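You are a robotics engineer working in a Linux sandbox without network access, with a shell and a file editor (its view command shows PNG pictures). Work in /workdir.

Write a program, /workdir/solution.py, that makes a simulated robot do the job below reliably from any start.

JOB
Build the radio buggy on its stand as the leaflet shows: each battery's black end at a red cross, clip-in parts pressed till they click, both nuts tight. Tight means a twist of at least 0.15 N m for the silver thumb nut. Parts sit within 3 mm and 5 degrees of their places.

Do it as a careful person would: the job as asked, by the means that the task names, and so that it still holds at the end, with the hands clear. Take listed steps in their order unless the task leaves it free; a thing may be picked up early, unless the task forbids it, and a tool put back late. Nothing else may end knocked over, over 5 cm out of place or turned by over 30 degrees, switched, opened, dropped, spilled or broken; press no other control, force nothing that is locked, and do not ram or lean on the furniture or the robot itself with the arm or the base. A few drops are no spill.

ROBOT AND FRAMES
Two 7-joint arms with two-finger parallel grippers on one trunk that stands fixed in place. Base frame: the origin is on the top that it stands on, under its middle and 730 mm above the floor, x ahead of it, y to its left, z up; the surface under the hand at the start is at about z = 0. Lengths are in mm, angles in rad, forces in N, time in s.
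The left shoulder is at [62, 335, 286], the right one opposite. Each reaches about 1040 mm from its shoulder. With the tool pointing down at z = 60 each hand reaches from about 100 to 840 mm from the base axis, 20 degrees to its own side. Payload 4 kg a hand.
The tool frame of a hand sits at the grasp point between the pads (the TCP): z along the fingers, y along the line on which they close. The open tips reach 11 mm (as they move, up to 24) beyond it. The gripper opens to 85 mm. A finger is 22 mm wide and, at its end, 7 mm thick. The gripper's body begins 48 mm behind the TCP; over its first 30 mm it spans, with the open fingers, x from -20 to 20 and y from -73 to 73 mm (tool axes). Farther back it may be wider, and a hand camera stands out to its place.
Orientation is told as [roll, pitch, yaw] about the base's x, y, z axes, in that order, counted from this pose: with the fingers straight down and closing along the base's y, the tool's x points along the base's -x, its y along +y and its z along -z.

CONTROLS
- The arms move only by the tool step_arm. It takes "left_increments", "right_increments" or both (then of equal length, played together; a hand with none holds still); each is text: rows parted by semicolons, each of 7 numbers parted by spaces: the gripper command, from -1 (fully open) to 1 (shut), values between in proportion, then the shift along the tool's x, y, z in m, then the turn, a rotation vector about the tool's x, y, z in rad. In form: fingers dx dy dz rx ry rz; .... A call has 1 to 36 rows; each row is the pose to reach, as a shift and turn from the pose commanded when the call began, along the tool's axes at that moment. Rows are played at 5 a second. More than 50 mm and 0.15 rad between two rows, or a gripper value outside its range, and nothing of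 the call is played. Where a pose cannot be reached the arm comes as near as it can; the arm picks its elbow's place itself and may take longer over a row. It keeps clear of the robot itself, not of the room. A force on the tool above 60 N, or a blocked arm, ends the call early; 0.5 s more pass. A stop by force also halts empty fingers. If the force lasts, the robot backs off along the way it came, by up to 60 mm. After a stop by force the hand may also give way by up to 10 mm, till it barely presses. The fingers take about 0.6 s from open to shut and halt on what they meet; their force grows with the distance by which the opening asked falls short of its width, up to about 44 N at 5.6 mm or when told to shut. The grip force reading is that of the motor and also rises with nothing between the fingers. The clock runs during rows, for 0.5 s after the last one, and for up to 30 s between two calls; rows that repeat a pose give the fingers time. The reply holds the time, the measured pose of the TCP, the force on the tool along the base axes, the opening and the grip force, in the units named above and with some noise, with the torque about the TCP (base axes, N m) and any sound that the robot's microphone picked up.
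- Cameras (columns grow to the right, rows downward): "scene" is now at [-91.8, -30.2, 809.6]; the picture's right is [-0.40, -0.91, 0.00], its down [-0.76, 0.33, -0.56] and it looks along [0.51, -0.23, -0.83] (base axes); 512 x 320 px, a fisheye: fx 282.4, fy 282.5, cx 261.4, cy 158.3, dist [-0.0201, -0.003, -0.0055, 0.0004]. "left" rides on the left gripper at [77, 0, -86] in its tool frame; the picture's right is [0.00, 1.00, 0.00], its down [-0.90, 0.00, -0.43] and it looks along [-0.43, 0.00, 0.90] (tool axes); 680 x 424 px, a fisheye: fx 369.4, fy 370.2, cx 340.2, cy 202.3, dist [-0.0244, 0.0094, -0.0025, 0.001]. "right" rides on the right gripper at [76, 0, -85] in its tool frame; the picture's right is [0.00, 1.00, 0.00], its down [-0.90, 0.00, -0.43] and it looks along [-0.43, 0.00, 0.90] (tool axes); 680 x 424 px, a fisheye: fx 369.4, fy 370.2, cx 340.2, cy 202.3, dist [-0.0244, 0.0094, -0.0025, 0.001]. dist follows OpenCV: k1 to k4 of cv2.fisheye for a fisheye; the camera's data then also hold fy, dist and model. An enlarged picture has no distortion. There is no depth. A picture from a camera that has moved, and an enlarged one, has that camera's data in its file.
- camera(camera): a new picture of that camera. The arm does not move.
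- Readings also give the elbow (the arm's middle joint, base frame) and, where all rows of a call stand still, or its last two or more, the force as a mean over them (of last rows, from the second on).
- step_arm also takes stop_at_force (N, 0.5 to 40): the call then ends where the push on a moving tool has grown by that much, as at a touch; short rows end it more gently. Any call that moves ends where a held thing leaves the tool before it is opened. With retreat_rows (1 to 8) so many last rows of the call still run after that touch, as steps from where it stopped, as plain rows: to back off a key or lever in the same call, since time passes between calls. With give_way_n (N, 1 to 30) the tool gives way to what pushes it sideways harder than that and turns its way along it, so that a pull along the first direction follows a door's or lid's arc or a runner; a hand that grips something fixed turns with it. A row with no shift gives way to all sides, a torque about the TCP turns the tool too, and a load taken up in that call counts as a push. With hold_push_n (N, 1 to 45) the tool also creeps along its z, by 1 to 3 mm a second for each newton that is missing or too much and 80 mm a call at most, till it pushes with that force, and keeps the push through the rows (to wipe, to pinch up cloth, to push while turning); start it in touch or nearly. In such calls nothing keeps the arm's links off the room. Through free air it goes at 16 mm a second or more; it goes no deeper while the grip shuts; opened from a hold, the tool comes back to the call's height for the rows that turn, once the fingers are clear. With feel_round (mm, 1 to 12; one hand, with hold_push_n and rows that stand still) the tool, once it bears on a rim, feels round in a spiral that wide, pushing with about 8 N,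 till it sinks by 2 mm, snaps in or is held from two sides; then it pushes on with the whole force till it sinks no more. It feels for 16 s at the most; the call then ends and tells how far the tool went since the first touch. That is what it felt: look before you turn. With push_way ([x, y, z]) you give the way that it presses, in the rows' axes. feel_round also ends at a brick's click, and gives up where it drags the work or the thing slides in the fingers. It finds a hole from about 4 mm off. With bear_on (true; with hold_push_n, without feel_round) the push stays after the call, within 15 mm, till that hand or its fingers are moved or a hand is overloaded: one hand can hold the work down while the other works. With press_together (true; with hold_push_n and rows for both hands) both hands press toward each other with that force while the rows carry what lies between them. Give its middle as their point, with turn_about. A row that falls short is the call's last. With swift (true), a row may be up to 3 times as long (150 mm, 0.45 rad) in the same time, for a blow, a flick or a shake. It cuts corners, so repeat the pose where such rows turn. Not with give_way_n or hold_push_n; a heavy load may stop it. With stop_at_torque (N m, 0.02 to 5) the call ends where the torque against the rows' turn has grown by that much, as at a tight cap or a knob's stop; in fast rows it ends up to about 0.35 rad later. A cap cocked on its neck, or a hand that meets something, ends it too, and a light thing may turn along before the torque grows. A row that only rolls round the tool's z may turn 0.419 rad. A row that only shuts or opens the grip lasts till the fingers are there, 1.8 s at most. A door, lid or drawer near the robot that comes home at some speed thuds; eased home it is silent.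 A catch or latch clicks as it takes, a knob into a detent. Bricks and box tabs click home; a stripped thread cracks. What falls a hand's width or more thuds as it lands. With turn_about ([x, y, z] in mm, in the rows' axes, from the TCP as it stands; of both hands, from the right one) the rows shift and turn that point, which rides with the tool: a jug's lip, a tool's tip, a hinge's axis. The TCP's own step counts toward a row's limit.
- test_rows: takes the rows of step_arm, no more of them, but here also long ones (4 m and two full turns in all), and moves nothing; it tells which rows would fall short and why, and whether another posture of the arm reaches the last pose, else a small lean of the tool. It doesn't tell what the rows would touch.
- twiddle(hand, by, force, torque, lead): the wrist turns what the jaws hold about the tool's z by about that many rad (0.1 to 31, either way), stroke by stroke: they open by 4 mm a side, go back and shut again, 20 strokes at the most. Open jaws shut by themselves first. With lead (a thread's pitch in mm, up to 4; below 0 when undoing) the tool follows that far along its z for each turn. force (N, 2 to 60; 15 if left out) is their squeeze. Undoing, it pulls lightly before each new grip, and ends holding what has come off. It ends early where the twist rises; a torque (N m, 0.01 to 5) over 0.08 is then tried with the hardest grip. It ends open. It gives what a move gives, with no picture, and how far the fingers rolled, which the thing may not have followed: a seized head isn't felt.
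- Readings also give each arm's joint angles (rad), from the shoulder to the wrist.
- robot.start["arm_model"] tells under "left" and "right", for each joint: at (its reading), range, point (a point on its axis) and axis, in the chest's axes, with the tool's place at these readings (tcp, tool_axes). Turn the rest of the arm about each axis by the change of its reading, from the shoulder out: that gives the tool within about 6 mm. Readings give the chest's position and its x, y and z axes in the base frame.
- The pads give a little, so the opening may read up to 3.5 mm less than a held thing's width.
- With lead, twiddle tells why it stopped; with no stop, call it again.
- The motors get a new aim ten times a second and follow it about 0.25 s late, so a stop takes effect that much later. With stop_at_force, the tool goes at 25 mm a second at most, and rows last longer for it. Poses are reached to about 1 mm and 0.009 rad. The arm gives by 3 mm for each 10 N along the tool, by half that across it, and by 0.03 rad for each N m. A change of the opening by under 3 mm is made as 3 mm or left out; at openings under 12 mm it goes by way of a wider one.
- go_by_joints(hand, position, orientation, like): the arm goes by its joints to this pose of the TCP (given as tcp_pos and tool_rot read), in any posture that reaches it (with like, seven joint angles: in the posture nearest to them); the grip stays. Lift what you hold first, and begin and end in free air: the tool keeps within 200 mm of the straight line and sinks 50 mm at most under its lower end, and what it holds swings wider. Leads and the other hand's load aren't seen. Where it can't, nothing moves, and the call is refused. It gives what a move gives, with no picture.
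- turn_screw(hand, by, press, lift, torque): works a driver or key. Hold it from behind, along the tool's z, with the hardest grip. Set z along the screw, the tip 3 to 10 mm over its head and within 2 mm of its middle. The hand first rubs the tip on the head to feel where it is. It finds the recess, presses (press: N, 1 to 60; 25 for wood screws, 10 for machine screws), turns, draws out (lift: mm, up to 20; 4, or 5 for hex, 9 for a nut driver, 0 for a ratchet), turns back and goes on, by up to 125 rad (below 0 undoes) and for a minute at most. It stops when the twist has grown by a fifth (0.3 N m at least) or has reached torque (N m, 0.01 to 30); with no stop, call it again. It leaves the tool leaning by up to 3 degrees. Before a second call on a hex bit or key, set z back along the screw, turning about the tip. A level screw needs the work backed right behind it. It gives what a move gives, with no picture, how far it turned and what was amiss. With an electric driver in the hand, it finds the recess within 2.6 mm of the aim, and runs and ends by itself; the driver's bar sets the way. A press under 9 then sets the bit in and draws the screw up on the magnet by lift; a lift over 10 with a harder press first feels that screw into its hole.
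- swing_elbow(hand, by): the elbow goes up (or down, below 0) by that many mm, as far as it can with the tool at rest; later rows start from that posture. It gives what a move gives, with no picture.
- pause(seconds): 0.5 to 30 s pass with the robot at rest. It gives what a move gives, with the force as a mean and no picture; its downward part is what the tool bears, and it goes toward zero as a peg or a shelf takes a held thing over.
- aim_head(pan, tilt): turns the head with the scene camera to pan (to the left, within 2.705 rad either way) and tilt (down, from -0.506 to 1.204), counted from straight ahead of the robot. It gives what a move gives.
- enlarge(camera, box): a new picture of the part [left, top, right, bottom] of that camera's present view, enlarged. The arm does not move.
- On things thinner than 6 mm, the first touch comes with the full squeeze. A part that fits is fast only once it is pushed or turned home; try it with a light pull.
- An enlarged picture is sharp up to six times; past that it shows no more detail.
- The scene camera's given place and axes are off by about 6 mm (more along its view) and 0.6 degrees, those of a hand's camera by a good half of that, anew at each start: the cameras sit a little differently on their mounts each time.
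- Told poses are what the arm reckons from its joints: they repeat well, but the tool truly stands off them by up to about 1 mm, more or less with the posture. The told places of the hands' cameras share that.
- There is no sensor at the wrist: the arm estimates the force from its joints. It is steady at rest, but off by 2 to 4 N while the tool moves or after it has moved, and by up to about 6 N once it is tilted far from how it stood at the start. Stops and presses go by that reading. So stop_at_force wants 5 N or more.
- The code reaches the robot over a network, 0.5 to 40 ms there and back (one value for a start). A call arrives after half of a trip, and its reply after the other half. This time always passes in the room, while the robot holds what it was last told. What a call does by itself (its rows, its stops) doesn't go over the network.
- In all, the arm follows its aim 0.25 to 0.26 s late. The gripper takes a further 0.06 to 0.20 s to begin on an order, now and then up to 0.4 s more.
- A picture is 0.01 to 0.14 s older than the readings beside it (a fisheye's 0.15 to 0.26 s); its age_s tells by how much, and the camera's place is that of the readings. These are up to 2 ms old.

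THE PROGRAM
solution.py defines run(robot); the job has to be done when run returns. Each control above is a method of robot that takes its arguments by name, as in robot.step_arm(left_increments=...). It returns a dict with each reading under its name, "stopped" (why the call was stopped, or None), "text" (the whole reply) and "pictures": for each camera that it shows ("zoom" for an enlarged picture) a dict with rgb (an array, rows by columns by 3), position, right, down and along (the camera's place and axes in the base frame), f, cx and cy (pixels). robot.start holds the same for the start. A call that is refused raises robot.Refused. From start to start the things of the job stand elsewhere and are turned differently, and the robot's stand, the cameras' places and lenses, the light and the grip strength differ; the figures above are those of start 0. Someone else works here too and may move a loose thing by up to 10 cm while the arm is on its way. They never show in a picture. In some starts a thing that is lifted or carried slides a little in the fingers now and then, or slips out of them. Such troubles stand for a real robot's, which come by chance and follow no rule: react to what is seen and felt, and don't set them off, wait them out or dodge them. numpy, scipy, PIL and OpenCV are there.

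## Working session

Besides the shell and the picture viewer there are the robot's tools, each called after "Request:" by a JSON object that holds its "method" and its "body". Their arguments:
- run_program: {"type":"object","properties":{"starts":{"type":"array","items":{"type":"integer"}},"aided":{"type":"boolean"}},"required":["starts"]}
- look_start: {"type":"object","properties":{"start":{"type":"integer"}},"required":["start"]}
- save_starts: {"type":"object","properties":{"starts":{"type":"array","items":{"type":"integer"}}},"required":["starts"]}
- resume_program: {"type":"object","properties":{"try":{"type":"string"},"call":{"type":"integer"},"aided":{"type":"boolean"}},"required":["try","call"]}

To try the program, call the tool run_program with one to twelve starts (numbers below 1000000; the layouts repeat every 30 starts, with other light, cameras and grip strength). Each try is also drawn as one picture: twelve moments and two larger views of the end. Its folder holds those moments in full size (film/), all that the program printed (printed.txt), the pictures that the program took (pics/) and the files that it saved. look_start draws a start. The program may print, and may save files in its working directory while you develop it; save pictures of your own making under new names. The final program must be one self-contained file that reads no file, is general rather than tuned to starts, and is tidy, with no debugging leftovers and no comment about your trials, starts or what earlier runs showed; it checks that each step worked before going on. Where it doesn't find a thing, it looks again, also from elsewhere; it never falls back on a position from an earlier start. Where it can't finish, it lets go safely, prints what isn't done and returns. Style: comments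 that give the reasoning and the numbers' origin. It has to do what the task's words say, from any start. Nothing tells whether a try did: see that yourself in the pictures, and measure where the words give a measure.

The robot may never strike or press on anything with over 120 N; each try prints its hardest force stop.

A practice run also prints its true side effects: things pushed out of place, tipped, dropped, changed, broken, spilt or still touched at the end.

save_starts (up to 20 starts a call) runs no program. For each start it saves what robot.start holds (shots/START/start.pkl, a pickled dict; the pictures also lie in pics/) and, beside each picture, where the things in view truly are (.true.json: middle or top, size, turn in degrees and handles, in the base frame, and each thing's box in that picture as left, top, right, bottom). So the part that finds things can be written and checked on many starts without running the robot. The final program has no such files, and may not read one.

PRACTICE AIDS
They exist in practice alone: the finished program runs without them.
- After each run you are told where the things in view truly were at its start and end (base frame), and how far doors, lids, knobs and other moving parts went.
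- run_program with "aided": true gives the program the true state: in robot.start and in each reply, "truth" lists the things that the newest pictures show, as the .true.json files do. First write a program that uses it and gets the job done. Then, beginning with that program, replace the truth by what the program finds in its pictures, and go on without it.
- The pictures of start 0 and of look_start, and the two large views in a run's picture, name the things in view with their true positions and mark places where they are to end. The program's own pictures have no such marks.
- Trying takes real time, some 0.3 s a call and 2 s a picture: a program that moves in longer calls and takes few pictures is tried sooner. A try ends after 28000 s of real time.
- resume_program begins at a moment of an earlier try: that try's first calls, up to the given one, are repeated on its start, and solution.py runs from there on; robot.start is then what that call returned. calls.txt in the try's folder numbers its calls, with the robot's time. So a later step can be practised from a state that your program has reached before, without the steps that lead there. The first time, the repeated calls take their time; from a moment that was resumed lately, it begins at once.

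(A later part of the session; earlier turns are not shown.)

```bash
cd /workdir && ls && wc -l src/* && cat tools/mk.sh && cat src/e_room.py
```

```text
pics
runs
shots
solution.py
src
start0
tools
view
   233 src/a_geom.py
   249 src/b_models.py
   217 src/c_vision.py
   240 src/d_arm.py
   352 src/e_room.py
   285 src/f_find.py
   147 src/g_work.py
   435 src/h_build.py
    17 src/z_main.py
  2175 total
#!/bin/bash
# mk.sh [dev main file [state.pkl]]: library + dev helpers + main -> solution.py ; no argument: the final program
cd /workdir
if [ -n "$1" ]; then
  cat src/[a-y]_*.py tools/dev.py tools/truth.py > solution.py
  if [ -n "$2" ]; then python3 -c "
import sys,zlib,base64,pickle
d=open('$2','rb').read(); print('STATE = pickle.loads(zlib.decompress(base64.b64decode(%r)))'%base64.b64encode(d)); print('resume at call',pickle.loads(zlib.decompress(d))['calls'],file=sys.stderr)" >> solution.py; else echo "STATE = None" >> solution.py; fi
  echo "COUNT = ${COUNT:-15}" >> solution.py; cat "$1" >> solution.py
else cat src/*.py | grep -v -E '^\s*note\(|#DEV$' > solution.py; grep -n -E 'note\(|DEV|DBG' solution.py; fi
python3 -m py_compile solution.py && rm -rf __pycache__


# ---------------------------------------------------------------- keeping clear of things

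def hand_skin(gap, load):
    """Points all over the hand and its load, in the tool's frame."""
    return np.vstack([gripper(gap).skin(14), *([carry(inv(load[1]), load[0].solid.skin(8))] if load else [])])


class Room:
    """Everything that is known to stand about."""

    def __init__(self, hands):
        self.hands = hands
        self.chassis = None
        self.racks, self.parts = [], []
        # Tall things, of which the whole arm has to keep clear: at first only the head on its pole, which leans back.
        pole = [lathe(2, [(0, 54), (30, 54)], 'robot', sides=12), box((-45, 62), (-30, 30), (0, 150), 'robot'),
                prism(1, [(35, 130), (-45, 130), (-215, 640), (-140, 640)], (-28, 28), 'robot'),
                box((-600, -125), (-110, 110), (620, 1000), 'robot')]
        self.furniture = [Thing(Solid(pole), np.eye(4))]
        foot = Solid([lathe(2, [(0, 50), (240, 50)], 'robot', sides=12), lathe(2, [(200, 50), (240, 70), (340, 70)], 'robot', sides=12)])
        self.feet = [Thing(foot, shift(*hand.chain.shoulder[:2], 0)) for hand in hands]
        self.table = None       # its near right and far left corners
        self.misses = []        # poses of the tool in which a grip has failed

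    @property
    def things(self):
        """The low things on the table."""
        return [thing for thing in (self.chassis, *self.racks, *self.parts) if thing is not None]

    def level(self, point):
        """About the height of what a part lies on whose middle is over this point: the table, a rack or the buggy."""
        eye = np.array([*point[:2], 1000])
        rays = BALL * (12, 12, 0) - 1000 * Z
        depths = np.min([thing.cast(eye, rays)[0] for thing in (self.chassis, *self.racks)], axis=0)
        return 1000 * (1 - np.median(np.minimum(depths, 1)))

    def skin_near(self, point, but=None):
        """Surface points of the low things that a hand working at this point could touch."""
        near = [carry(thing.pose, thing.solid.skin(2)) for thing in self.things
                if thing is not but and np.linalg.norm(thing.middle - point) < 190 + thing.solid.radius]
        points = np.vstack([np.empty((0, 3)), *near])
        return points[np.linalg.norm(points - point, axis=1) < 220].astype(np.float32)

    def screens(self, eye):
        """What may stand between an eye and the table: the furniture and the robot."""
        things = [*self.furniture, *self.feet]
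        for hand in self.hands:
            own = np.linalg.norm(carry(hand.pose, hand.camera[:3, 3]) - eye) < 20
            balls = hand.balls(hand.joints)[1][0][:, None] + ARM_RADII[:, None, None] * BALL
            links = [(np.vstack([balls[a], balls[b]]), 'robot') for a, b in ((0, 7), (8, 14), (14, 16))]
            things += [Thing((jaws if own else gripper)(round(hand.gap)), hand.pose), Thing(Solid(links), np.eye(4))]
        return things

    def spare(self, hand, joints, gap, load=None, low=True, floor=0):
        """For each posture, how far arm, hand and load stay from all else; with low false, only from tall things.

        load: a part and the tool's pose in that part's frame. floor: a height that counts as the table's.
        """
        tools, balls = hand.balls(joints)
        skin = hand_skin(gap, load) @ tools[:, :3, :3].transpose(0, 2, 1) + tools[:, None, :3, 3]
        least = np.minimum(skin[..., 2].min(1) - floor if low else np.inf, (balls[..., 2] - ARM_RADII).min(1))
        small = [thing for thing in self.things if not load or thing is not load[0]] if low else []
        lowest, highest = skin.min((0, 1)), skin.max((0, 1))
        for thing in (*self.furniture, *self.feet, *small):
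            corners = thing.outline(60)
            if (corners.min(0) < highest).all() and (corners.max(0) > lowest).all():
                least = np.minimum(least, thing.clearance(skin.reshape(-1, 3)).reshape(len(tools), -1).min(1))
        for thing in (*self.furniture, self.feet[1 - self.hands.index(hand)]):
            least = np.minimum(least, (thing.clearance(balls.reshape(-1, 3), 120).reshape(len(tools), -1) - ARM_RADII).min(1))
        # The other arm counts as balls too, with two more for its hand.
        other = self.hands[1 - self.hands.index(hand)]
        (tool,), (its_balls,) = other.balls(other.resting)
        its_balls = np.vstack([its_balls, carry(tool, [(0, 0, -50), (30, 0, -115)])])
        its_radii = np.r_[ARM_RADII, 85, 80]
        for points, radii in ((balls, ARM_RADII), (skin[:, ::4], 8)):
            gaps = (cdist(points.reshape(-1, 3), its_balls) - its_radii).min(1).reshape(len(tools), -1) - radii
            least = np.minimum(least, gaps.min(1))
        return least

    def posture(self, hand, poses, gap, load=None, low=False, margin=12, like=None, care=1.0):
        """Joint angles for the first of some nearby poses, all of which can be reached; and a cost for awkwardness."""
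        found = []
        for swivel, flipped in itertools.product((0, 0.35, -0.35, 0.7, -0.7), (False, True)):
            joints = list(itertools.takewhile(lambda q: q is not None, (hand.chain.posture(p, swivel, flipped, care) for p in poses)))
            if len(joints) == len(poses) and np.ptp(joints, axis=0).max() < 0.9:
                cost = 0.7 * abs(swivel) + 0.5 * max(0, abs(joints[0][4]) - 1.3) + 2 * max(0, 0.45 - abs(joints[0][5]))
                found.append((cost + (0 if like is None else np.abs(joints[0] - like).max()), np.array(joints)))
        best = None, np.inf
        for cost, joints in sorted(found, key=lambda item: item[0]):
            if cost < best[1]:
                spare = self.spare(hand, joints, gap, load, low).min()
                cost += max(0, 25 - spare) / 15
                if spare > margin and cost < best[1]:
                    best = joints[0], cost
        return best

    def route(self, hand, goal, load=None):
        """Postures to pass on the way to the goal, as low as is clear: a part that slips then has not far to fall."""
        start, gap = hand.joints, round(hand.gap)
        # Where either end is itself in a tight spot, the way need only be no tighter.
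        margin = min(11, self.spare(hand, np.array([start, goal]), gap, load).min() - 1.5)
        # It does not sag below both ends, nor needlessly below 50 mm: a part may lie where none was seen.
        first, last, middle = hand.chain.forward([start, goal, (start + goal) / 2])[0]
        floor = np.clip(min(carry(end, hand_skin(gap, load))[:, 2].min() for end in (first, last)) - 20, 0, 50)
        known = {}

        def clear(a, b):
            key = a.tobytes(), b.tobytes()
            if key not in known:
                count = 2 + int(np.abs(b - a) @ (60, 60, 40, 50, 25, 30, 12))      # steps of 12 mm or less
                known[key] = all(self.spare(hand, chunk, gap, load, floor=floor).min() >= margin
                                 for chunk in np.array_split(np.linspace(a, b, count), 1 + count // 20))
            return known[key]

        def reach(like, pose, move):
            return self.posture(hand, [shift(move) @ pose], gap, load, low=True, margin=margin, like=like, care=0.3)[0]

        def ways():
            yield [goal]
            middle[:3, 3] = (first[:3, 3] + last[:3, 3]) / 2
            top = max(first[2, 3], last[2, 3])
            for rise in (0, 25, 55, 95, 150, 220):
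                up, over, down = (reach(like, pose, Z * (top + rise - pose[2, 3]))
                                  for like, pose in ((start, first), ((start + goal) / 2, middle), (goal, last)))
                yield from ([up, goal], [down, goal], [up, down, goal], [up, over, down, goal])
            ends = (start, first), (goal, last)
            # Walls and the leaflet are got round by way of the open middle of the table.
            for height, (x, y) in itertools.product((150, 280), itertools.product((330, 230, 420), (0, 200, -200))):
                up, down = (reach(like, pose, Z * max(0, height - 60 - pose[2, 3])) for like, pose in ends)
                a, b = (reach(like, pose, (x, y, height) - pose[:3, 3]) for like, pose in ends)
                yield from ([a, b, goal], [up, a, b, down, goal], [up, a, b, goal], [a, b, down, goal])
            yield grown()

        def grown():
            """Two trees of clear moves that grow from both ends, towards random postures, until they meet."""
            dice, trees = np.random.default_rng(0), ([[start]], [[goal]])
            for k in range(1500):
                aim = np.clip(start + dice.random() * (goal - start) + dice.normal(0, 0.6, 7), *(0.93 * hand.chain.limit.T))
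                tips = []
                for tree in trees[::1 if k % 2 else -1]:
                    path = min(tree, key=lambda path: np.linalg.norm(path[-1] - aim))
                    far = np.linalg.norm(aim - path[-1])
                    step = aim if tips and clear(path[-1], aim) else path[-1] + (aim - path[-1]) * min(1, 0.35 / far)
                    if not clear(path[-1], step):
                        break
                    tree.append(path + [step])
                    if step is aim:
                        return straightened(trees[0][-1] + trees[1][-1][-2::-1])
                    aim = step
                    tips.append(step)
            return [None]

        def straightened(path):
            furthest = next(k for k in range(len(path) - 1, 0, -1) if k == 1 or clear(path[0], path[k]))
            return [path[furthest]] + (straightened(path[furthest:]) if furthest < len(path) - 1 else [])

        for way in ways():
            if all(q is not None for q in way) and all(clear(a, b) for a, b in zip([start, *way], way)):
                return way
        raise Trouble(f'the {hand.name} arm has no clear way')

    def travel(self, hand, goal, load=None):
        for joints in self.route(hand, goal, load):
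            if np.abs(joints - hand.joints).max() > 0.02:
                hand.go(joints)

    def parking(self, hand):
        """A posture out of the other arm's way: drawn in, on its own side, and as far out as the walls allow."""
        side = np.sign(hand.chain.shoulder[1])
        for y in (480, 420, 360, 300, 260):
            pose = shift(340, side * y, 270) @ turn(Z * side * 2.4) @ TOOL_DOWN
            joints = hand.chain.posture(pose)
            if self.spare(hand, joints, FULL_GAP).min() > 25:
                break
        return joints

    def make_way(self, hand):
        """Parks the other arm."""
        other = self.hands[1 - self.hands.index(hand)]
        if np.abs(other.joints - other.resting).max() > 0.1:
            self.travel(other, other.resting)


# ---------------------------------------------------------------- choosing a grip

BACK_OFF = 55       # the hand stops this far before a part to look at it
LET_GO = 4          # how much the jaws open to let go; they do not make changes under 3 mm
STEEPEST = 1.15     # leaning further than this, the wrist's housings come down on the table


def lean(pose):
    return np.arccos(np.clip(-pose[2, 2], -1, 1))


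@functools.cache
def grips(kind):
    """Ways to hold a kind of part: the hold, the tool's pose with the tips at the patch's near edge, and the patch seen from there."""
    out = []
    for hold in kind.holds:
        patch, closing = hold.patch(kind.solid), np.eye(3)[hold.axis]
        ahead = -Z if hold.axis != 2 else -X
        spins = kind.round_about is not None and abs(kind.round_about @ closing) > 0.9
        for roll, sign in itertools.product(STEPS[:1] if spins else STEPS, BOTH):
            along = turn(closing * roll)[:3, :3] @ ahead
            pose = frame(np.cross(sign * closing, along), sign * closing, along, patch.mean(0))
            pose = pose @ shift(Z * (carry(inv(pose), patch)[:, 2].min() - 0.5 - tip_reach(hold.width)))
            out.append((hold, pose, carry(inv(pose), patch)[:, ::2] - (0, tip_reach(hold.width))))
    return out


def free_depth(tool, points, gaps, margin, table=True):
    """How far the hand can come forward from this pose without touching the points or the table."""
    local, least = carry(inv(tool), points).astype(np.float32), np.inf
    for gap in gaps:
        solid = gripper(min(FULL_GAP, gap))
        least = min(least, solid.advance(local, margin))
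        if table:
            least = min(least, (carry(tool, solid.corners)[:, 2].min() - 1.5) / -tool[2, 2])
    return least


class Plan:
    """Which hand takes a part how, and the pose in which it lets go of it."""

    def __init__(self, cost, part, hand, hold, grip, start, goal, opening):
        self.cost, self.part, self.hand, self.hold, self.opening = cost, part, hand, hold, opening
        self.grip, self.start, self.goal = grip, start, goal     # the tool in the part's frame; the part's two poses


def plan_move(room, part, starts, goals, hands, now=None):
    """The best plan that takes the part, without a change of grip, from one of the starts to one of the goals; or None.

    now: the joint angles of a hand that already stands before the part and had better stay there.
    """
    kind, ways = part.kind, grips(part.kind)
    ends = [pose @ twin for pose in (*starts, *goals) for twin in kind.twins]
    first_goal = len(starts) * len(kind.twins)

    @functools.cache
    def skin(point):
        return room.skin_near(np.array(point), but=part)

    @functools.cache
    def own_depth(g, side):
        hold, pose, patch = ways[g]
        under = patch[np.abs(patch[:, 0] - side) < 10.5, 1]
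        free = free_depth(pose @ shift(side * X), kind.solid.skin(2), (hold.width + 1.5, hold.width + 14), 0.4, table=False)
        return min(free, under.max() + 1.5, under.min() + 26)

    @functools.cache
    def depth_at(g, side, k, opening, margin):
        hold, pose, _ = ways[g]
        points = skin(tuple(carry(ends[k], kind.solid.middle).round(-1)))
        return free_depth(ends[k] @ pose @ shift(side * X), points, (hold.gap, hold.width + opening), margin)

    def covered(g, side, depth):
        hold, _, patch = ways[g]
        return ((np.abs(patch[:, 0] - side) < 10.5) & (patch[:, 1] < depth)).sum() / hold.enough

    @functools.cache
    def arm_at(hand, g, side, k):
        hold, pose, _ = ways[g]
        tool = ends[k] @ pose @ shift(side, 0, own_depth(g, side) if covered(g, side, np.inf) else 0)
        poses = [tool @ shift(-BACK_OFF * Z), tool, shift(40 * Z) @ tool]
        return room.posture(hand, poses, min(FULL_GAP, round(hold.width) + 14))

    # Upright hands and grips near the part's middle come first: they are the surest.
    options = []
    for g, (hold, pose, patch) in enumerate(ways):
        upright = [(k, lean(end @ pose)) for k, end in enumerate(ends) if lean(end @ pose) < STEEPEST]
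        pairs = [(a, b, 0.8 * first ** 2 + 1.6 * second ** 2)
                 for (a, first), (b, second) in itertools.product(upright, upright) if a < first_goal <= b]
        centre = carry(inv(pose), kind.solid.middle)[0]
        for side in range(2 * int(patch[:, 0].min() / 2) - 8, int(patch[:, 0].max()) + 9, 2) if pairs else ():
            if covered(g, side, np.inf) > 0.55 and abs(side - centre) < 45:
                options += [(cost + abs(side - centre) / 30, g, side, a, b) for a, b, cost in pairs]
    best = None
    for base, g, side, a, b in sorted(options):
        if best and base >= best.cost - 0.25:
            break
        hold, pose, _ = ways[g]
        depth = own_depth(g, side)
        if covered(g, side, depth) < 0.55 or covered(g, side, min(depth, depth_at(g, side, b, LET_GO, 0.8))) < 0.55:
            continue
        # A part is found to a millimetre or so, and sits about that far off in the fingers.
        for opening, margin, crowded in ((14, 2.2, 0), (14, 0.8, 0.3), (7, 0.8, 0.8)):
            deepest = min(depth, depth_at(g, side, b, LET_GO, margin), depth_at(g, side, a, opening, 1.5))
            share = covered(g, side, deepest)
            cost = base + crowded + 4 * max(0, 1 - share)
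            if share < 0.55 or (best and cost >= best.cost):
                continue
            if covered(g, side, deepest - 1.5) > 1.1:
                deepest -= 1.5
            for hand in hands:
                (taking, first), (leaving, second) = (arm_at(hand, g, 8 * round(side / 8), k) for k in (a, b))
                if taking is None or leaving is None:
                    continue
                total = cost + first + second + 0.04 * np.abs(leaving - taking).max()
                tool = ends[a] @ pose @ shift(side, 0, deepest)
                total += sum(1.5 for miss in room.misses if np.all(np.less(apart(tool, miss), (15, 0.35))))
                if now is not None:
                    total += 0.3 * np.abs(taking - now).max()
                if not best or total < best.cost:
                    best = Plan(total, part, hand, hold, pose @ shift(side, 0, deepest), ends[a], ends[b], opening)
    return best


def free_spots(room, part):
    """Places on the open table where the part can be put down for a new grip, the handiest first."""
    middle, (near, far) = room.chassis.middle, room.table
    spots = np.array(list(itertools.product(range(160, 561, 20), np.arange(max(near[1], middle[1] - 420), far[1] - 100, 20), [5])))
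    others = [thing for thing in (*room.things, *room.furniture, *room.feet) if thing is not part]
    spare = np.min([thing.clearance(spots) for thing in others], axis=0) - part.solid.radius
    cost = np.linalg.norm(spots - middle, axis=1) / 150 + np.abs(spots[:, 1]) / 400 - np.minimum(spare, 70) / 30
    chosen = []
    for k in np.argsort(cost):
        if spare[k] > 20 - part.solid.radius / 2 and all(np.linalg.norm(spots[k, :2] - spot[:2]) > 110 for spot in chosen):
            chosen.append(spots[k] * (1, 1, 0))
    return chosen[:5]


def has_room(room, part, pose):
    """Whether the part would lie clear of all else in this pose."""
    skin = carry(pose, part.solid.skin(8))
    return all(thing.clearance(skin).min() > 15 for thing in (*room.things, *room.furniture, *room.feet) if thing is not part)


def plan_stopover(room, part, goal):
    """The first move for a part that no single grip brings to its goal: onto the open table, turned more handily."""
    kind, hands, fallback = part.kind, room.hands, None
    down = -part.pose[2, :3]
    # Where it lies has been found wanting.
    spots = [spot for spot in free_spots(room, part) if np.linalg.norm(spot - part.middle) > 60]
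    for spot, rest in itertools.product(spots, kind.rests):
        stops = [stop for yaw in STEPS for stop in [shift(spot) @ turn(Z * yaw) @ rest] if has_room(room, part, stop)]
        there = plan_move(room, part, [part.pose], stops, hands)
        if there is None:
            continue
        # If two moves will not do either, laying it on another face at least leads on.
        if fallback is None and all(down @ (twin[:3, :3].T @ -rest[2, :3]) < 0.9 for twin in kind.twins):
            fallback = there
        for _ in range(4):
            onward = plan_move(room, part, stops, [goal], hands)
            if onward is None:
                break
            there = plan_move(room, part, [part.pose], [onward.start], hands)
            if there is not None:
                return there
            stops = [stop for stop in stops if all(apart(stop @ twin, onward.start)[1] > 0.3 for twin in kind.twins)]
    return fallback
```

```bash
cd /workdir && cat src/h_build.py src/z_main.py
```

```text
# ---------------------------------------------------------------- the work

class Step:
    """A part's place in the chassis' frame.

    entry: the height over that place from which it has to be well in line. rest: how high over it it comes to rest
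    before it is pressed or screwed home. let_go: the height at which the fingers leave it, where they have no room further down.
    """

    def __init__(self, kind, place, entry, clips=True, rest=1.2, let_go=0):
        self.kind, self.place, self.entry, self.clips, self.rest, self.let_go = kind, place, entry, clips, rest, let_go


def leaflet_steps(battery_yaws):
    return [
        Step(MOTOR, shift(-66, -6.5, 13), 4),
        Step(REAR_AXLE, shift(AXLES[0], 0, 13), 10, clips=False, rest=0),
        Step(COVER, shift(-76, 0, 0), 25),
        Step(FRONT_AXLE, shift(AXLES[1], 0, 13), 9, clips=False, rest=0),
        Step(CLAMP, shift(AXLES[1], 0, 0), 6),
        *(Step(BATTERY, shift(BAY_MIDDLE, y, 7) @ turn(Z * yaw), 12, rest=4, let_go=3.5 if y else 9.5) for y, yaw in zip(BAYS, battery_yaws)),
        Step(BUMPER, shift(110, 0, 0), 11),
        Step(RECEIVER, shift(38, 0, 0), 5),
        Step(BODY, shift(0, 0, 32), 16, clips=False, rest=0),
        *(Step(NUT, shift(x, 0, 35), 14, clips=False, rest=4.5) for x in POSTS),
        Step(AERIAL, shift(-76, 13, 35.6), 9),
        Step(WING, shift(-110.4, 0, 0), 35)]


def battery_yaws(view, chassis):
    """For each bay, the turn that brings a battery's black end to the red cross."""
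    def redness(x, y):
        tone = tones(sample(view.log, view.pixels(carry(chassis.pose, [(x, y, 0) + 3 * BALL * (1, 1, 0)]))))
        return tone[..., 1].mean()
    note('crosses', [(round(float(redness(BAY_MIDDLE + 16, y)), 2), round(float(redness(BAY_MIDDLE - 16, y)), 2)) for y in BAYS], view=view)
    return [0 if redness(BAY_MIDDLE + 16, y) > redness(BAY_MIDDLE - 16, y) else np.pi for y in BAYS]


CLIP_FORCE = 27     # N; the stiffest clips need about 20
NUT_TORQUE = 0.3    # N m; twice what is asked, as the wrist feels the twist only to about 0.1
PITCH = 0.8         # of the M5 posts


class Builder:
    def __init__(self, robot):
        self.session = Session(robot)
        self.hands = [Hand(self.session, name) for name in ('left', 'right')]
        self.room = Room(self.hands)
        self.lookout = Lookout(self.session, self.room)
        self.steps = leaflet_steps([0] * len(BAYS))     # those still to do
        self.held = None        # the plan by which a hand holds a part
        self.tried = False      # whether the present part has been to its place
        self.turned = 0.0       # how far it has been screwed down since
        self.doubts = []        # what could not be made sure of
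        self.last_seen = None   # where to begin looking for a part that has gone

    @property
    def wanted(self):
        return [step.kind for step in self.steps]

    def prepare(self):
        lookout, room = self.lookout, self.room
        lookout.get_bearings()
        self.steps = leaflet_steps(battery_yaws(lookout.look_down(room.chassis.pose[:3, 3], 70).views[0], room.chassis))
        self.last_seen = room.chassis.middle
        lookout.search(self.wanted, self.wanted, self.last_seen)

    def do_next(self):
        """Fits the next part; whatever goes wrong, it begins again with a look at how things are."""
        room, step = self.room, self.steps[0]
        room.misses, self.session.sounds, self.tried, self.turned = [], [], False, 0.0
        for _ in range(10):
            try:
                part = self.locate(step)
                if not self.sits(part, step):
                    self.bring(part, step)
                self.fasten(part, step)
                break
            except Trouble as trouble:
                print(f'{step.kind.name}: {trouble}')
                note('TROUBLE', step.kind.name, trouble)
                self.recover()
        else:
            raise Trouble(f'the {step.kind.name} could not be fitted')
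        # From now on it is a piece of the buggy.
        room.chassis = Thing(Solid(room.chassis.solid.pieces + moved(step.place, part.solid.pieces)), room.chassis.pose)
        del self.steps[0]
        room.parts = [other for other in room.parts if other is not part and other.kind in self.wanted]

    # ------------------------------------------------------------ taking

    def locate(self, step):
        """A part for this step, as it lies now."""
        room, kind = self.room, step.kind
        place = room.chassis.pose @ step.place
        guesses = [Part(kind, shift(step.rest * Z) @ place)] if self.tried else []
        family = [other for other in dict.fromkeys(self.wanted) if other.family is kind.family]
        # The lamp's glare may hide a part from one side, so the looks change their slant.
        for slant in (0, 0.3, 0.55, 0, 0.55):
            self.lookout.search(family, self.wanted, self.last_seen, slant, guesses)
            known = [part for part in room.parts if part.kind.family is kind.family]
            for part in sorted(known, key=lambda part: (part.kind is not kind, np.linalg.norm(part.middle - place[:3, 3]))):
                self.last_seen = part.middle
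                part = self.lookout.inspect(part, kind, self.wanted, slant, guesses)
                if part is not None:
                    return part
        raise Missing(f'the {kind.name} is nowhere to be seen')

    def sits(self, part, step):
        """Whether the part is so near its place that it only has to be fastened."""
        place = self.room.chassis.pose @ step.place
        pose = part.pose_like(place)
        off = (pose - place)[:3, 3]
        return np.linalg.norm(off[:2]) < 3 and abs(off[2]) < step.rest + 4 and apart(pose, place)[1] < 0.1 + 0.025 * step.rest

    def bring(self, part, step):
        """Takes the part, by way of the table if need be, and sets it into its place."""
        room = self.room
        goal = shift(step.let_go * Z) @ room.chassis.pose @ step.place
        raised = Thing(part.solid, shift(8 * Z) @ part.pose)
        for other in room.parts:
            if other is not part and other.middle[2] > part.middle[2] and raised.clearance(carry(other.pose, other.solid.skin(4))).min() < -1:
                self.clear_away(other)
        hand = None
        for _ in range(6):
            plan = hand and plan_move(room, part, [part.pose], [goal], [hand], hand.joints)
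            plan = plan or plan_move(room, part, [part.pose], [goal], self.hands)
            last = plan is not None
            plan = plan or plan_stopover(room, part, goal)
            if plan is None:
                near = [other for other in room.parts if other is not part
                        and other.clearance(carry(part.pose, part.solid.skin(4))).min() < 25]
                if near:
                    self.clear_away(min(near, key=lambda other: np.linalg.norm(other.middle - part.middle)))
                raise Trouble('there is no way to grip it')
            note('plan', part.kind.name, plan.hand.name, plan.cost, last, lean(plan.start @ plan.grip), lean(plan.goal @ plan.grip), plan.hold.axis)
            hand = plan.hand
            if self.approach(plan):
                self.grasp(plan)
                if last:
                    return self.put_in(plan, step)
                self.put_down(plan)
                hand = None
        raise Trouble('it cannot be brought to its place')

    def clear_away(self, other):
        """Moves a part that is in the way to a free spot, after which things have to be looked at again."""
        other = self.lookout.inspect(other, other.kind, self.wanted)
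        step = other and next(step for step in self.steps if step.kind is other.kind)
        plan = other and plan_stopover(self.room, other, self.room.chassis.pose @ step.place)
        if plan and self.approach(plan):
            self.grasp(plan)
            self.put_down(plan)
            raise Trouble(f'the {other.kind.name} was in the way')

    def approach(self, plan):
        """Brings the hand before the part and looks at it; tells whether the plan still holds."""
        room, hand, part = self.room, plan.hand, plan.part
        room.make_way(hand)
        part.pose = plan.start
        gap = min(FULL_GAP, plan.hold.width + plan.opening)
        planned = part.pose @ plan.grip
        # It counts as a miss until the part is in the hand.
        room.misses.append(planned)
        joints, _ = room.posture(hand, [planned @ shift(-BACK_OFF * Z), planned, shift(40 * Z) @ planned], round(gap), margin=6, care=0.3)
        if joints is None:
            raise Trouble('it is out of reach')
        hand.set_gap(gap)
        room.travel(hand, joints)
        view = hand.look(part.outline(20))
        support = fit([view], part, room.things, lying_doubt(part, 3, 0.05), (5, 2.5, 1.2, 0.6))
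        tool = part.pose @ plan.grip
        distance, angle = apart(tool, planned)
        room_left = free_depth(tool, room.skin_near(tool[:3, 3], but=part), (round(plan.hold.gap), round(gap)), 0.7)
        note('approach', support, distance, angle, room_left, view=view, things=[part])
        if support < 0.5:
            raise Trouble('it does not lie as it did')
        room.misses.pop()
        return distance < 20 and angle < 0.2 and room_left > -0.5

    def grasp(self, plan):
        hand, part = plan.hand, plan.part
        tool, gap = part.pose @ plan.grip, hand.asked_gap
        hand.slide(tool @ shift(-28 * Z))
        met = hand.feel(tool, 12, speed=25)
        if not met:
            hand.set_gap(0)
        note('grasp', met, hand.gap, plan.hold.width, (inv(tool) @ hand.pose)[:3, 3], hand.read('ft_force'))
        if met or not plan.hold.gap - 4 < hand.gap < plan.hold.width + 1.5:
            self.room.misses.append(tool)
            hand.set_gap(gap)
            hand.slide(tool @ shift(-BACK_OFF * Z))
            raise Trouble('the fingers met something' if met else 'the fingers missed it')
        # The fingers have centred it between them.
        centre = carry(inv(hand.pose) @ part.pose, np.eye(3)[plan.hold.axis] * np.mean(plan.hold.span))
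        plan.grip = inv(part.pose) @ hand.pose @ shift(centre[1] * Y)
        self.held = plan
        hand.slide(shift(40 * Z) @ hand.pose)
        self.check_grip(plan)

    def check_held(self, plan):
        plan.part.pose = plan.hand.pose @ inv(plan.grip)
        if plan.hand.gap < plan.hold.gap - 4:
            raise Trouble('it has slipped out')

    def check_grip(self, plan, also=()):
        """Measures how the part sits in the fingers, in a picture that takes in these points too; returns that."""
        self.check_held(plan)
        hand, part, hold = plan.hand, plan.part, plan.hold
        view = hand.look(np.vstack([part.outline(8), *also]))
        solid = part.solid
        if hold.squash:
            solid = Solid(moved(np.diag(1 + np.eye(4)[hold.axis] * (hand.gap / hold.width - 1)), solid.pieces))
        others = [thing for thing in self.room.things if thing is not part]
        # Between flat pads it can only slide in their plane, and turn in it. One view tells that turn badly,
        # so a larger change is believed only where it fits clearly better.
        spins = part.kind.round_about is not None and abs(part.kind.round_about[hold.axis]) > 0.9
        before, support = part.pose, fit([view], Thing(solid, part.pose), others, np.ones(6), ())
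        supports = [support]  #DEV
        for slide, twist, reaches in ((0.7, 0.006, (3, 1.2, 0.6)), (2, 0.05, (5, 2.5, 1.2, 0.6)), (6, 0.2, (12, 6, 3, 1.5, 0.6))):
            held = Thing(solid, before)
            better = fit([view], held, others, (slide, 0.3, slide, 0.006, 0.001 if spins else twist, 0.006), reaches, hand.pose)
            supports.append(better)  #DEV
            if better > support + 0.04:
                support, part.pose = better, held.pose
        note('in hand', np.round(supports, 2), hand.pose[:3, :3].T @ (part.middle - carry(before, part.solid.middle)), np.degrees(rotvec(inv(hand.pose) @ part.pose @ plan.grip)), view=view, things=[Thing(solid, part.pose)])
        if support < 0.45:
            raise Trouble('it cannot be made out between the fingers')
        plan.grip = inv(part.pose) @ hand.pose
        return view

    # ------------------------------------------------------------ putting

    def carry_over(self, plan, height):
        hand, load = plan.hand, (plan.part, plan.grip)
        tool = plan.goal @ plan.grip
        joints, _ = self.room.posture(hand, [shift(height * Z) @ tool, tool], round(hand.gap), load, margin=6, care=0.3)
        if joints is None:
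            raise Trouble('its place is out of reach')
        self.room.travel(hand, joints, load)

    def let_go(self, plan):
        hand = plan.hand
        plan.part.pose = hand.pose @ inv(plan.grip)
        self.held, self.last_seen = None, plan.part.middle
        hand.set_gap(max(hand.gap, plan.hold.width) + LET_GO)
        hand.slide(hand.pose @ shift(-BACK_OFF * Z), speed=80)

    def put_down(self, plan):
        self.carry_over(plan, 25)
        self.check_grip(plan)
        plan.hand.slide(shift(5 * Z) @ plan.goal @ plan.grip)
        plan.hand.feel(shift(-0.3 * Z) @ plan.goal @ plan.grip, 6)
        self.let_go(plan)
        plan.part.pose = plan.goal

    def recover(self):
        """Gets the hands empty: a part that is still held goes back to the table as it was picked up."""
        room, plan = self.room, self.held
        if plan is None:
            return
        hand, part = plan.hand, plan.part
        room.misses.append(plan.start @ plan.grip)
        lying = shift(-carry(plan.start, part.solid.middle) * (1, 1, 0) - carry(plan.start, part.solid.corners)[:, 2].min() * Z) @ plan.start
        spots = [shift(spot) @ lying for spot in free_spots(room, part)]
        for plan.goal in [plan.start] * bool(room.level(plan.start[:3, 3]) < DECK - 8) + [spot for spot in spots if has_room(room, part, spot)]:
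            try:
                self.check_held(plan)
                if room.spare(hand, hand.joints[None], round(hand.gap), (part, plan.grip))[0] < 8:
                    hand.slide(shift(35 * Z) @ hand.pose, speed=60)
                self.carry_over(plan, 30)
                break
            except Trouble:
                continue
        if hand.gap > plan.hold.gap - 4:
            hand.feel(shift(-hand.pose[2, 3] * Z) @ hand.pose, 6, speed=25)
            self.let_go(plan)
        else:
            self.held, self.last_seen = None, part.middle
            room.parts.remove(part)
            hand.slide(shift(40 * Z) @ hand.pose, speed=80)

    def buggy_in(self, view, part, pieces=()):
        """The buggy as this view shows it. The errors of arm and camera are in that, and drop out against the part's.

        pieces: those of the part, where it counts as a piece of the buggy.
        """
        room = self.room
        seen = Thing(Solid([*room.chassis.solid.pieces, *pieces]), room.chassis.pose)
        others = [thing for thing in room.things[1:] if not (pieces and thing is part)]
        # The arm is off by a millimetre or so, and the chassis can turn by half a degree in its stand.
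        support = fit([view], seen, others, (1.2, 1.2, 0.4, 0.002, 0.002, 0.01))
        note('buggy', support, (inv(room.chassis.pose) @ seen.pose)[:3, 3], np.degrees(rotvec(inv(room.chassis.pose) @ seen.pose)[2]), view=view, things=[seen, part])
        return Thing(room.chassis.solid, seen.pose if support > 0.4 else room.chassis.pose)

    def line_up(self, plan, step):
        """Holds the part just over its place; returns the tool's pose that seats it."""
        room, hand, part = self.room, plan.hand, plan.part
        place = shift(-step.let_go * Z) @ inv(room.chassis.pose) @ plan.goal
        goal = room.chassis.pose @ place
        for height in (8, 5, 5, 5):
            hand.slide(shift((step.entry + height) * Z) @ goal @ plan.grip)
            view = self.check_grip(plan, [Thing(part.solid, goal).outline(25)])
            goal = self.buggy_in(view, part).pose @ place
            off = (part.pose - goal)[:3, 3]
            note('line up', off, np.degrees(rotvec(part.pose @ inv(goal))))
            if np.linalg.norm(off[:2]) < 2.5 and apart(part.pose_like(goal), goal)[1] < 0.012 + 0.3 / part.solid.radius:
                break
        # Small turns are not followed well, so the rest of the way is a pure shift.
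        tool = frame(*hand.aim[:3, :3].T, hand.pose[:3, 3] - off)
        if free_depth(shift(step.let_go * Z) @ tool, room.skin_near(tool[:3, 3], but=part), [round(hand.gap)], 0) < -3:
            raise Trouble('it has slid so that the fingers have no room')
        return tool

    @property
    def clicked(self):
        return self.session.sounds.count('snap') > self.session.sounds.count('pop')

    def put_in(self, plan, step):
        hand = plan.hand
        self.carry_over(plan, step.entry + 22 - step.let_go)
        push, self.tried, self.turned = step.clips and not step.let_go, True, 0.0
        for attempt in range(3):
            tool = self.line_up(plan, step)
            hand.slide(shift((step.entry + 2) * Z) @ tool)
            met = hand.feel(shift((step.let_go - 2) * Z) @ tool, 8)
            self.check_held(plan)

            def caught():
                return hand.pose[2, 3] - tool[2, 3] > max(step.rest, step.let_go) + 3.5

            note('down', met, hand.pose[:3, 3] - tool[:3, 3], hand.read('ft_force'))
            down = (-hand.pose[2, :3]).tolist()
            if attempt and met and (push or caught()):
                hand.play([hand.aim] * 6, hold_push_n=CLIP_FORCE if push else 9, push_way=down, feel_round=3)
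                note('felt round', hand.pose[:3, 3] - tool[:3, 3], hand.read('ft_force'))
            elif push and not caught():
                hand.play([hand.aim] * 10, hold_push_n=CLIP_FORCE, push_way=down)
                note('pushed', hand.pose[:3, 3] - tool[:3, 3], hand.read('ft_force'))
            if self.clicked or not caught() and (not push or attempt):
                # The arm is a spring: it would jump as the fingers open. Drawing back all the way could unclip the part.
                hand.slide(shift(-1.2 * Z * push) @ hand.pose)
                return self.let_go(plan)
        raise Trouble('it does not go into its place')

    # ------------------------------------------------------------ fastening

    def check_place(self, hand, part, step):
        """Makes sure that the part stands in its place; returns its pose as this hand sees it."""
        room = self.room
        height = 0 if self.clicked else max(0, step.rest - self.turned * PITCH / (2 * np.pi))
        place = shift(height * Z) @ step.place
        part.pose = room.chassis.pose @ place
        view = hand.look(part.outline(20))
        # One view mixes up height and sideways shift. So buggy and part are first fitted as one,
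        # and the part counts as out of place only if it fits clearly better elsewhere.
        seen = self.buggy_in(view, part, moved(place, part.solid.pieces))
        others = [seen, *(thing for thing in room.things[1:] if thing is not part)]
        there, elsewhere = (Thing(part.solid, seen.pose @ place) for _ in range(2))
        support = fit([view], there, others, (0.4, 0.4, 0.8, 0.01, 0.01, 0.01), (1.5, 1, 0.6))
        rival = fit([view], elsewhere, others, (3, 3, 2, 0.06, 0.06, 0.06), (6, 3, 1.5, 0.6))
        note('placed', support, (inv(seen.pose) @ there.pose - place)[:3, 3], rival, height, view=view, things=[there])
        if support < max(0.55, rival - 0.2):
            raise Trouble('it is not in its place')
        return there.pose

    def fasten(self, part, step):
        """Presses or screws home a part that has been set in its place, and checks it."""
        hand = min(self.hands, key=lambda hand: np.linalg.norm(hand.pose[:3, 3] - part.middle))
        if step.kind is NUT:
            hand = self.screw(hand, part, step)
        for force in (CLIP_FORCE, 40, 40):
            if step.clips and not self.clicked:
                self.check_place(hand, part, step)
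                hand = self.press(hand, part, step, force)
        self.check_place(hand, part, step)
        # Pulling at it to find out would lift the chassis off its stand.
        if step.clips and not self.clicked:
            self.doubts.append(f'the {step.kind.name} is pressed into its place, but no click was heard')

    def press(self, hand, part, step, force):
        """Presses on the part's top with shut fingers; returns the hand that did."""
        room = self.room
        top = carry(room.chassis.pose @ step.place, Z * (200 - part.solid.cast(200 * Z, -Z[None])[0][0]))
        skin, found = room.skin_near(top, but=part), []
        for other, yaw in itertools.product(self.hands, STEPS[::2]):
            tool = frame(*(room.chassis.pose @ turn(Z * yaw) @ TOOL_DOWN)[:3, :3].T, top + tip_reach(0) * Z)
            free = free_depth(tool, skin, [0], 1.0)
            joints, cost = room.posture(other, [shift(30 * Z) @ tool, tool], 0, like=other.joints) if free > 0.5 else (None, 0)
            if joints is not None:
                found.append((cost + 5 * (other is not hand) - min(free, 5) / 3, len(found), other, joints, tool))
        if not found:
            raise Trouble('no finger can get at it')
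        _, _, hand, joints, tool = min(found)
        room.make_way(hand)
        hand.set_gap(0)
        room.travel(hand, joints)
        hand.feel(shift(-3 * Z) @ tool, 6, speed=25)
        hand.play([hand.aim] * 10, hold_push_n=force)
        note('pressed', force, hand.pose[:3, 3] - tool[:3, 3], hand.read('ft_force'))
        hand.slide(shift(45 * Z) @ tool)
        return hand

    def screw(self, hand, part, step):
        """Twiddles a nut tight; returns the hand that did."""
        room, tight = self.room, 0
        # The fingers take the top 9 mm of it, which keeps them over the cabin as they turn.
        grip = shift(0, 0, 19 + tip_reach(26)) @ TOOL_DOWN
        over = shift(35 * Z) @ room.chassis.pose @ step.place @ grip
        found = [(cost + 1.5 * (other is not hand), k, other, joints) for k, (other, yaw) in enumerate(itertools.product(self.hands, STEPS[::6]))
                 for joints, cost in [room.posture(other, [over @ turn(Z * yaw)], 40)] if joints is not None]
        if not found:
            raise Trouble('no hand can stand upright over it')
        _, _, hand, joints = min(found)
        joints[6] = 0       # the wrist then has room for strokes either way
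        room.make_way(hand)
        for _ in range(8):
            hand.set_gap(38)
            room.travel(hand, joints)
            tool = frame(*hand.aim[:3, :3].T, (self.check_place(hand, part, step) @ grip)[:3, 3])
            if hand.feel(tool, 12, speed=25):
                hand.slide(shift(35 * Z) @ hand.pose)
                raise Trouble('the fingers met something')
            text = self.session.call('twiddle', hand=hand.name, by=31, force=15, torque=NUT_TORQUE, lead=PITCH)['text']
            hand.aim, hand.asked_gap = hand.pose, hand.gap
            self.turned += sum(map(float, re.findall(r'fingers rolled: ([\d.]+)', text)))
            note('twiddled', hand.pose[:3, 3] - tool[:3, 3], hand.gap, hand.joints)
            hand.slide(shift(35 * Z) @ hand.pose)
            # A nut that is really tight stops a second try as well.
            tight = tight + 1 if 'rose to the torque' in text else 0
            if tight == 2:
                return hand
        raise Trouble('it does not get tight')


def run(robot):
    builder = Builder(robot)
    try:
        builder.prepare()
        while builder.steps:
            builder.do_next()
    except (Trouble, Missing, robot.Refused) as trouble:
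        print(f'Stopped: {trouble}. Not fitted: {", ".join(kind.name for kind in builder.wanted)}.')
    else:
        print('The buggy is built.', *builder.doubts, sep='\n')
    try:
        builder.recover()
        builder.lookout.park()
    except (Trouble, robot.Refused) as trouble:
        print(f'The arms could not be parked: {trouble}.')
```

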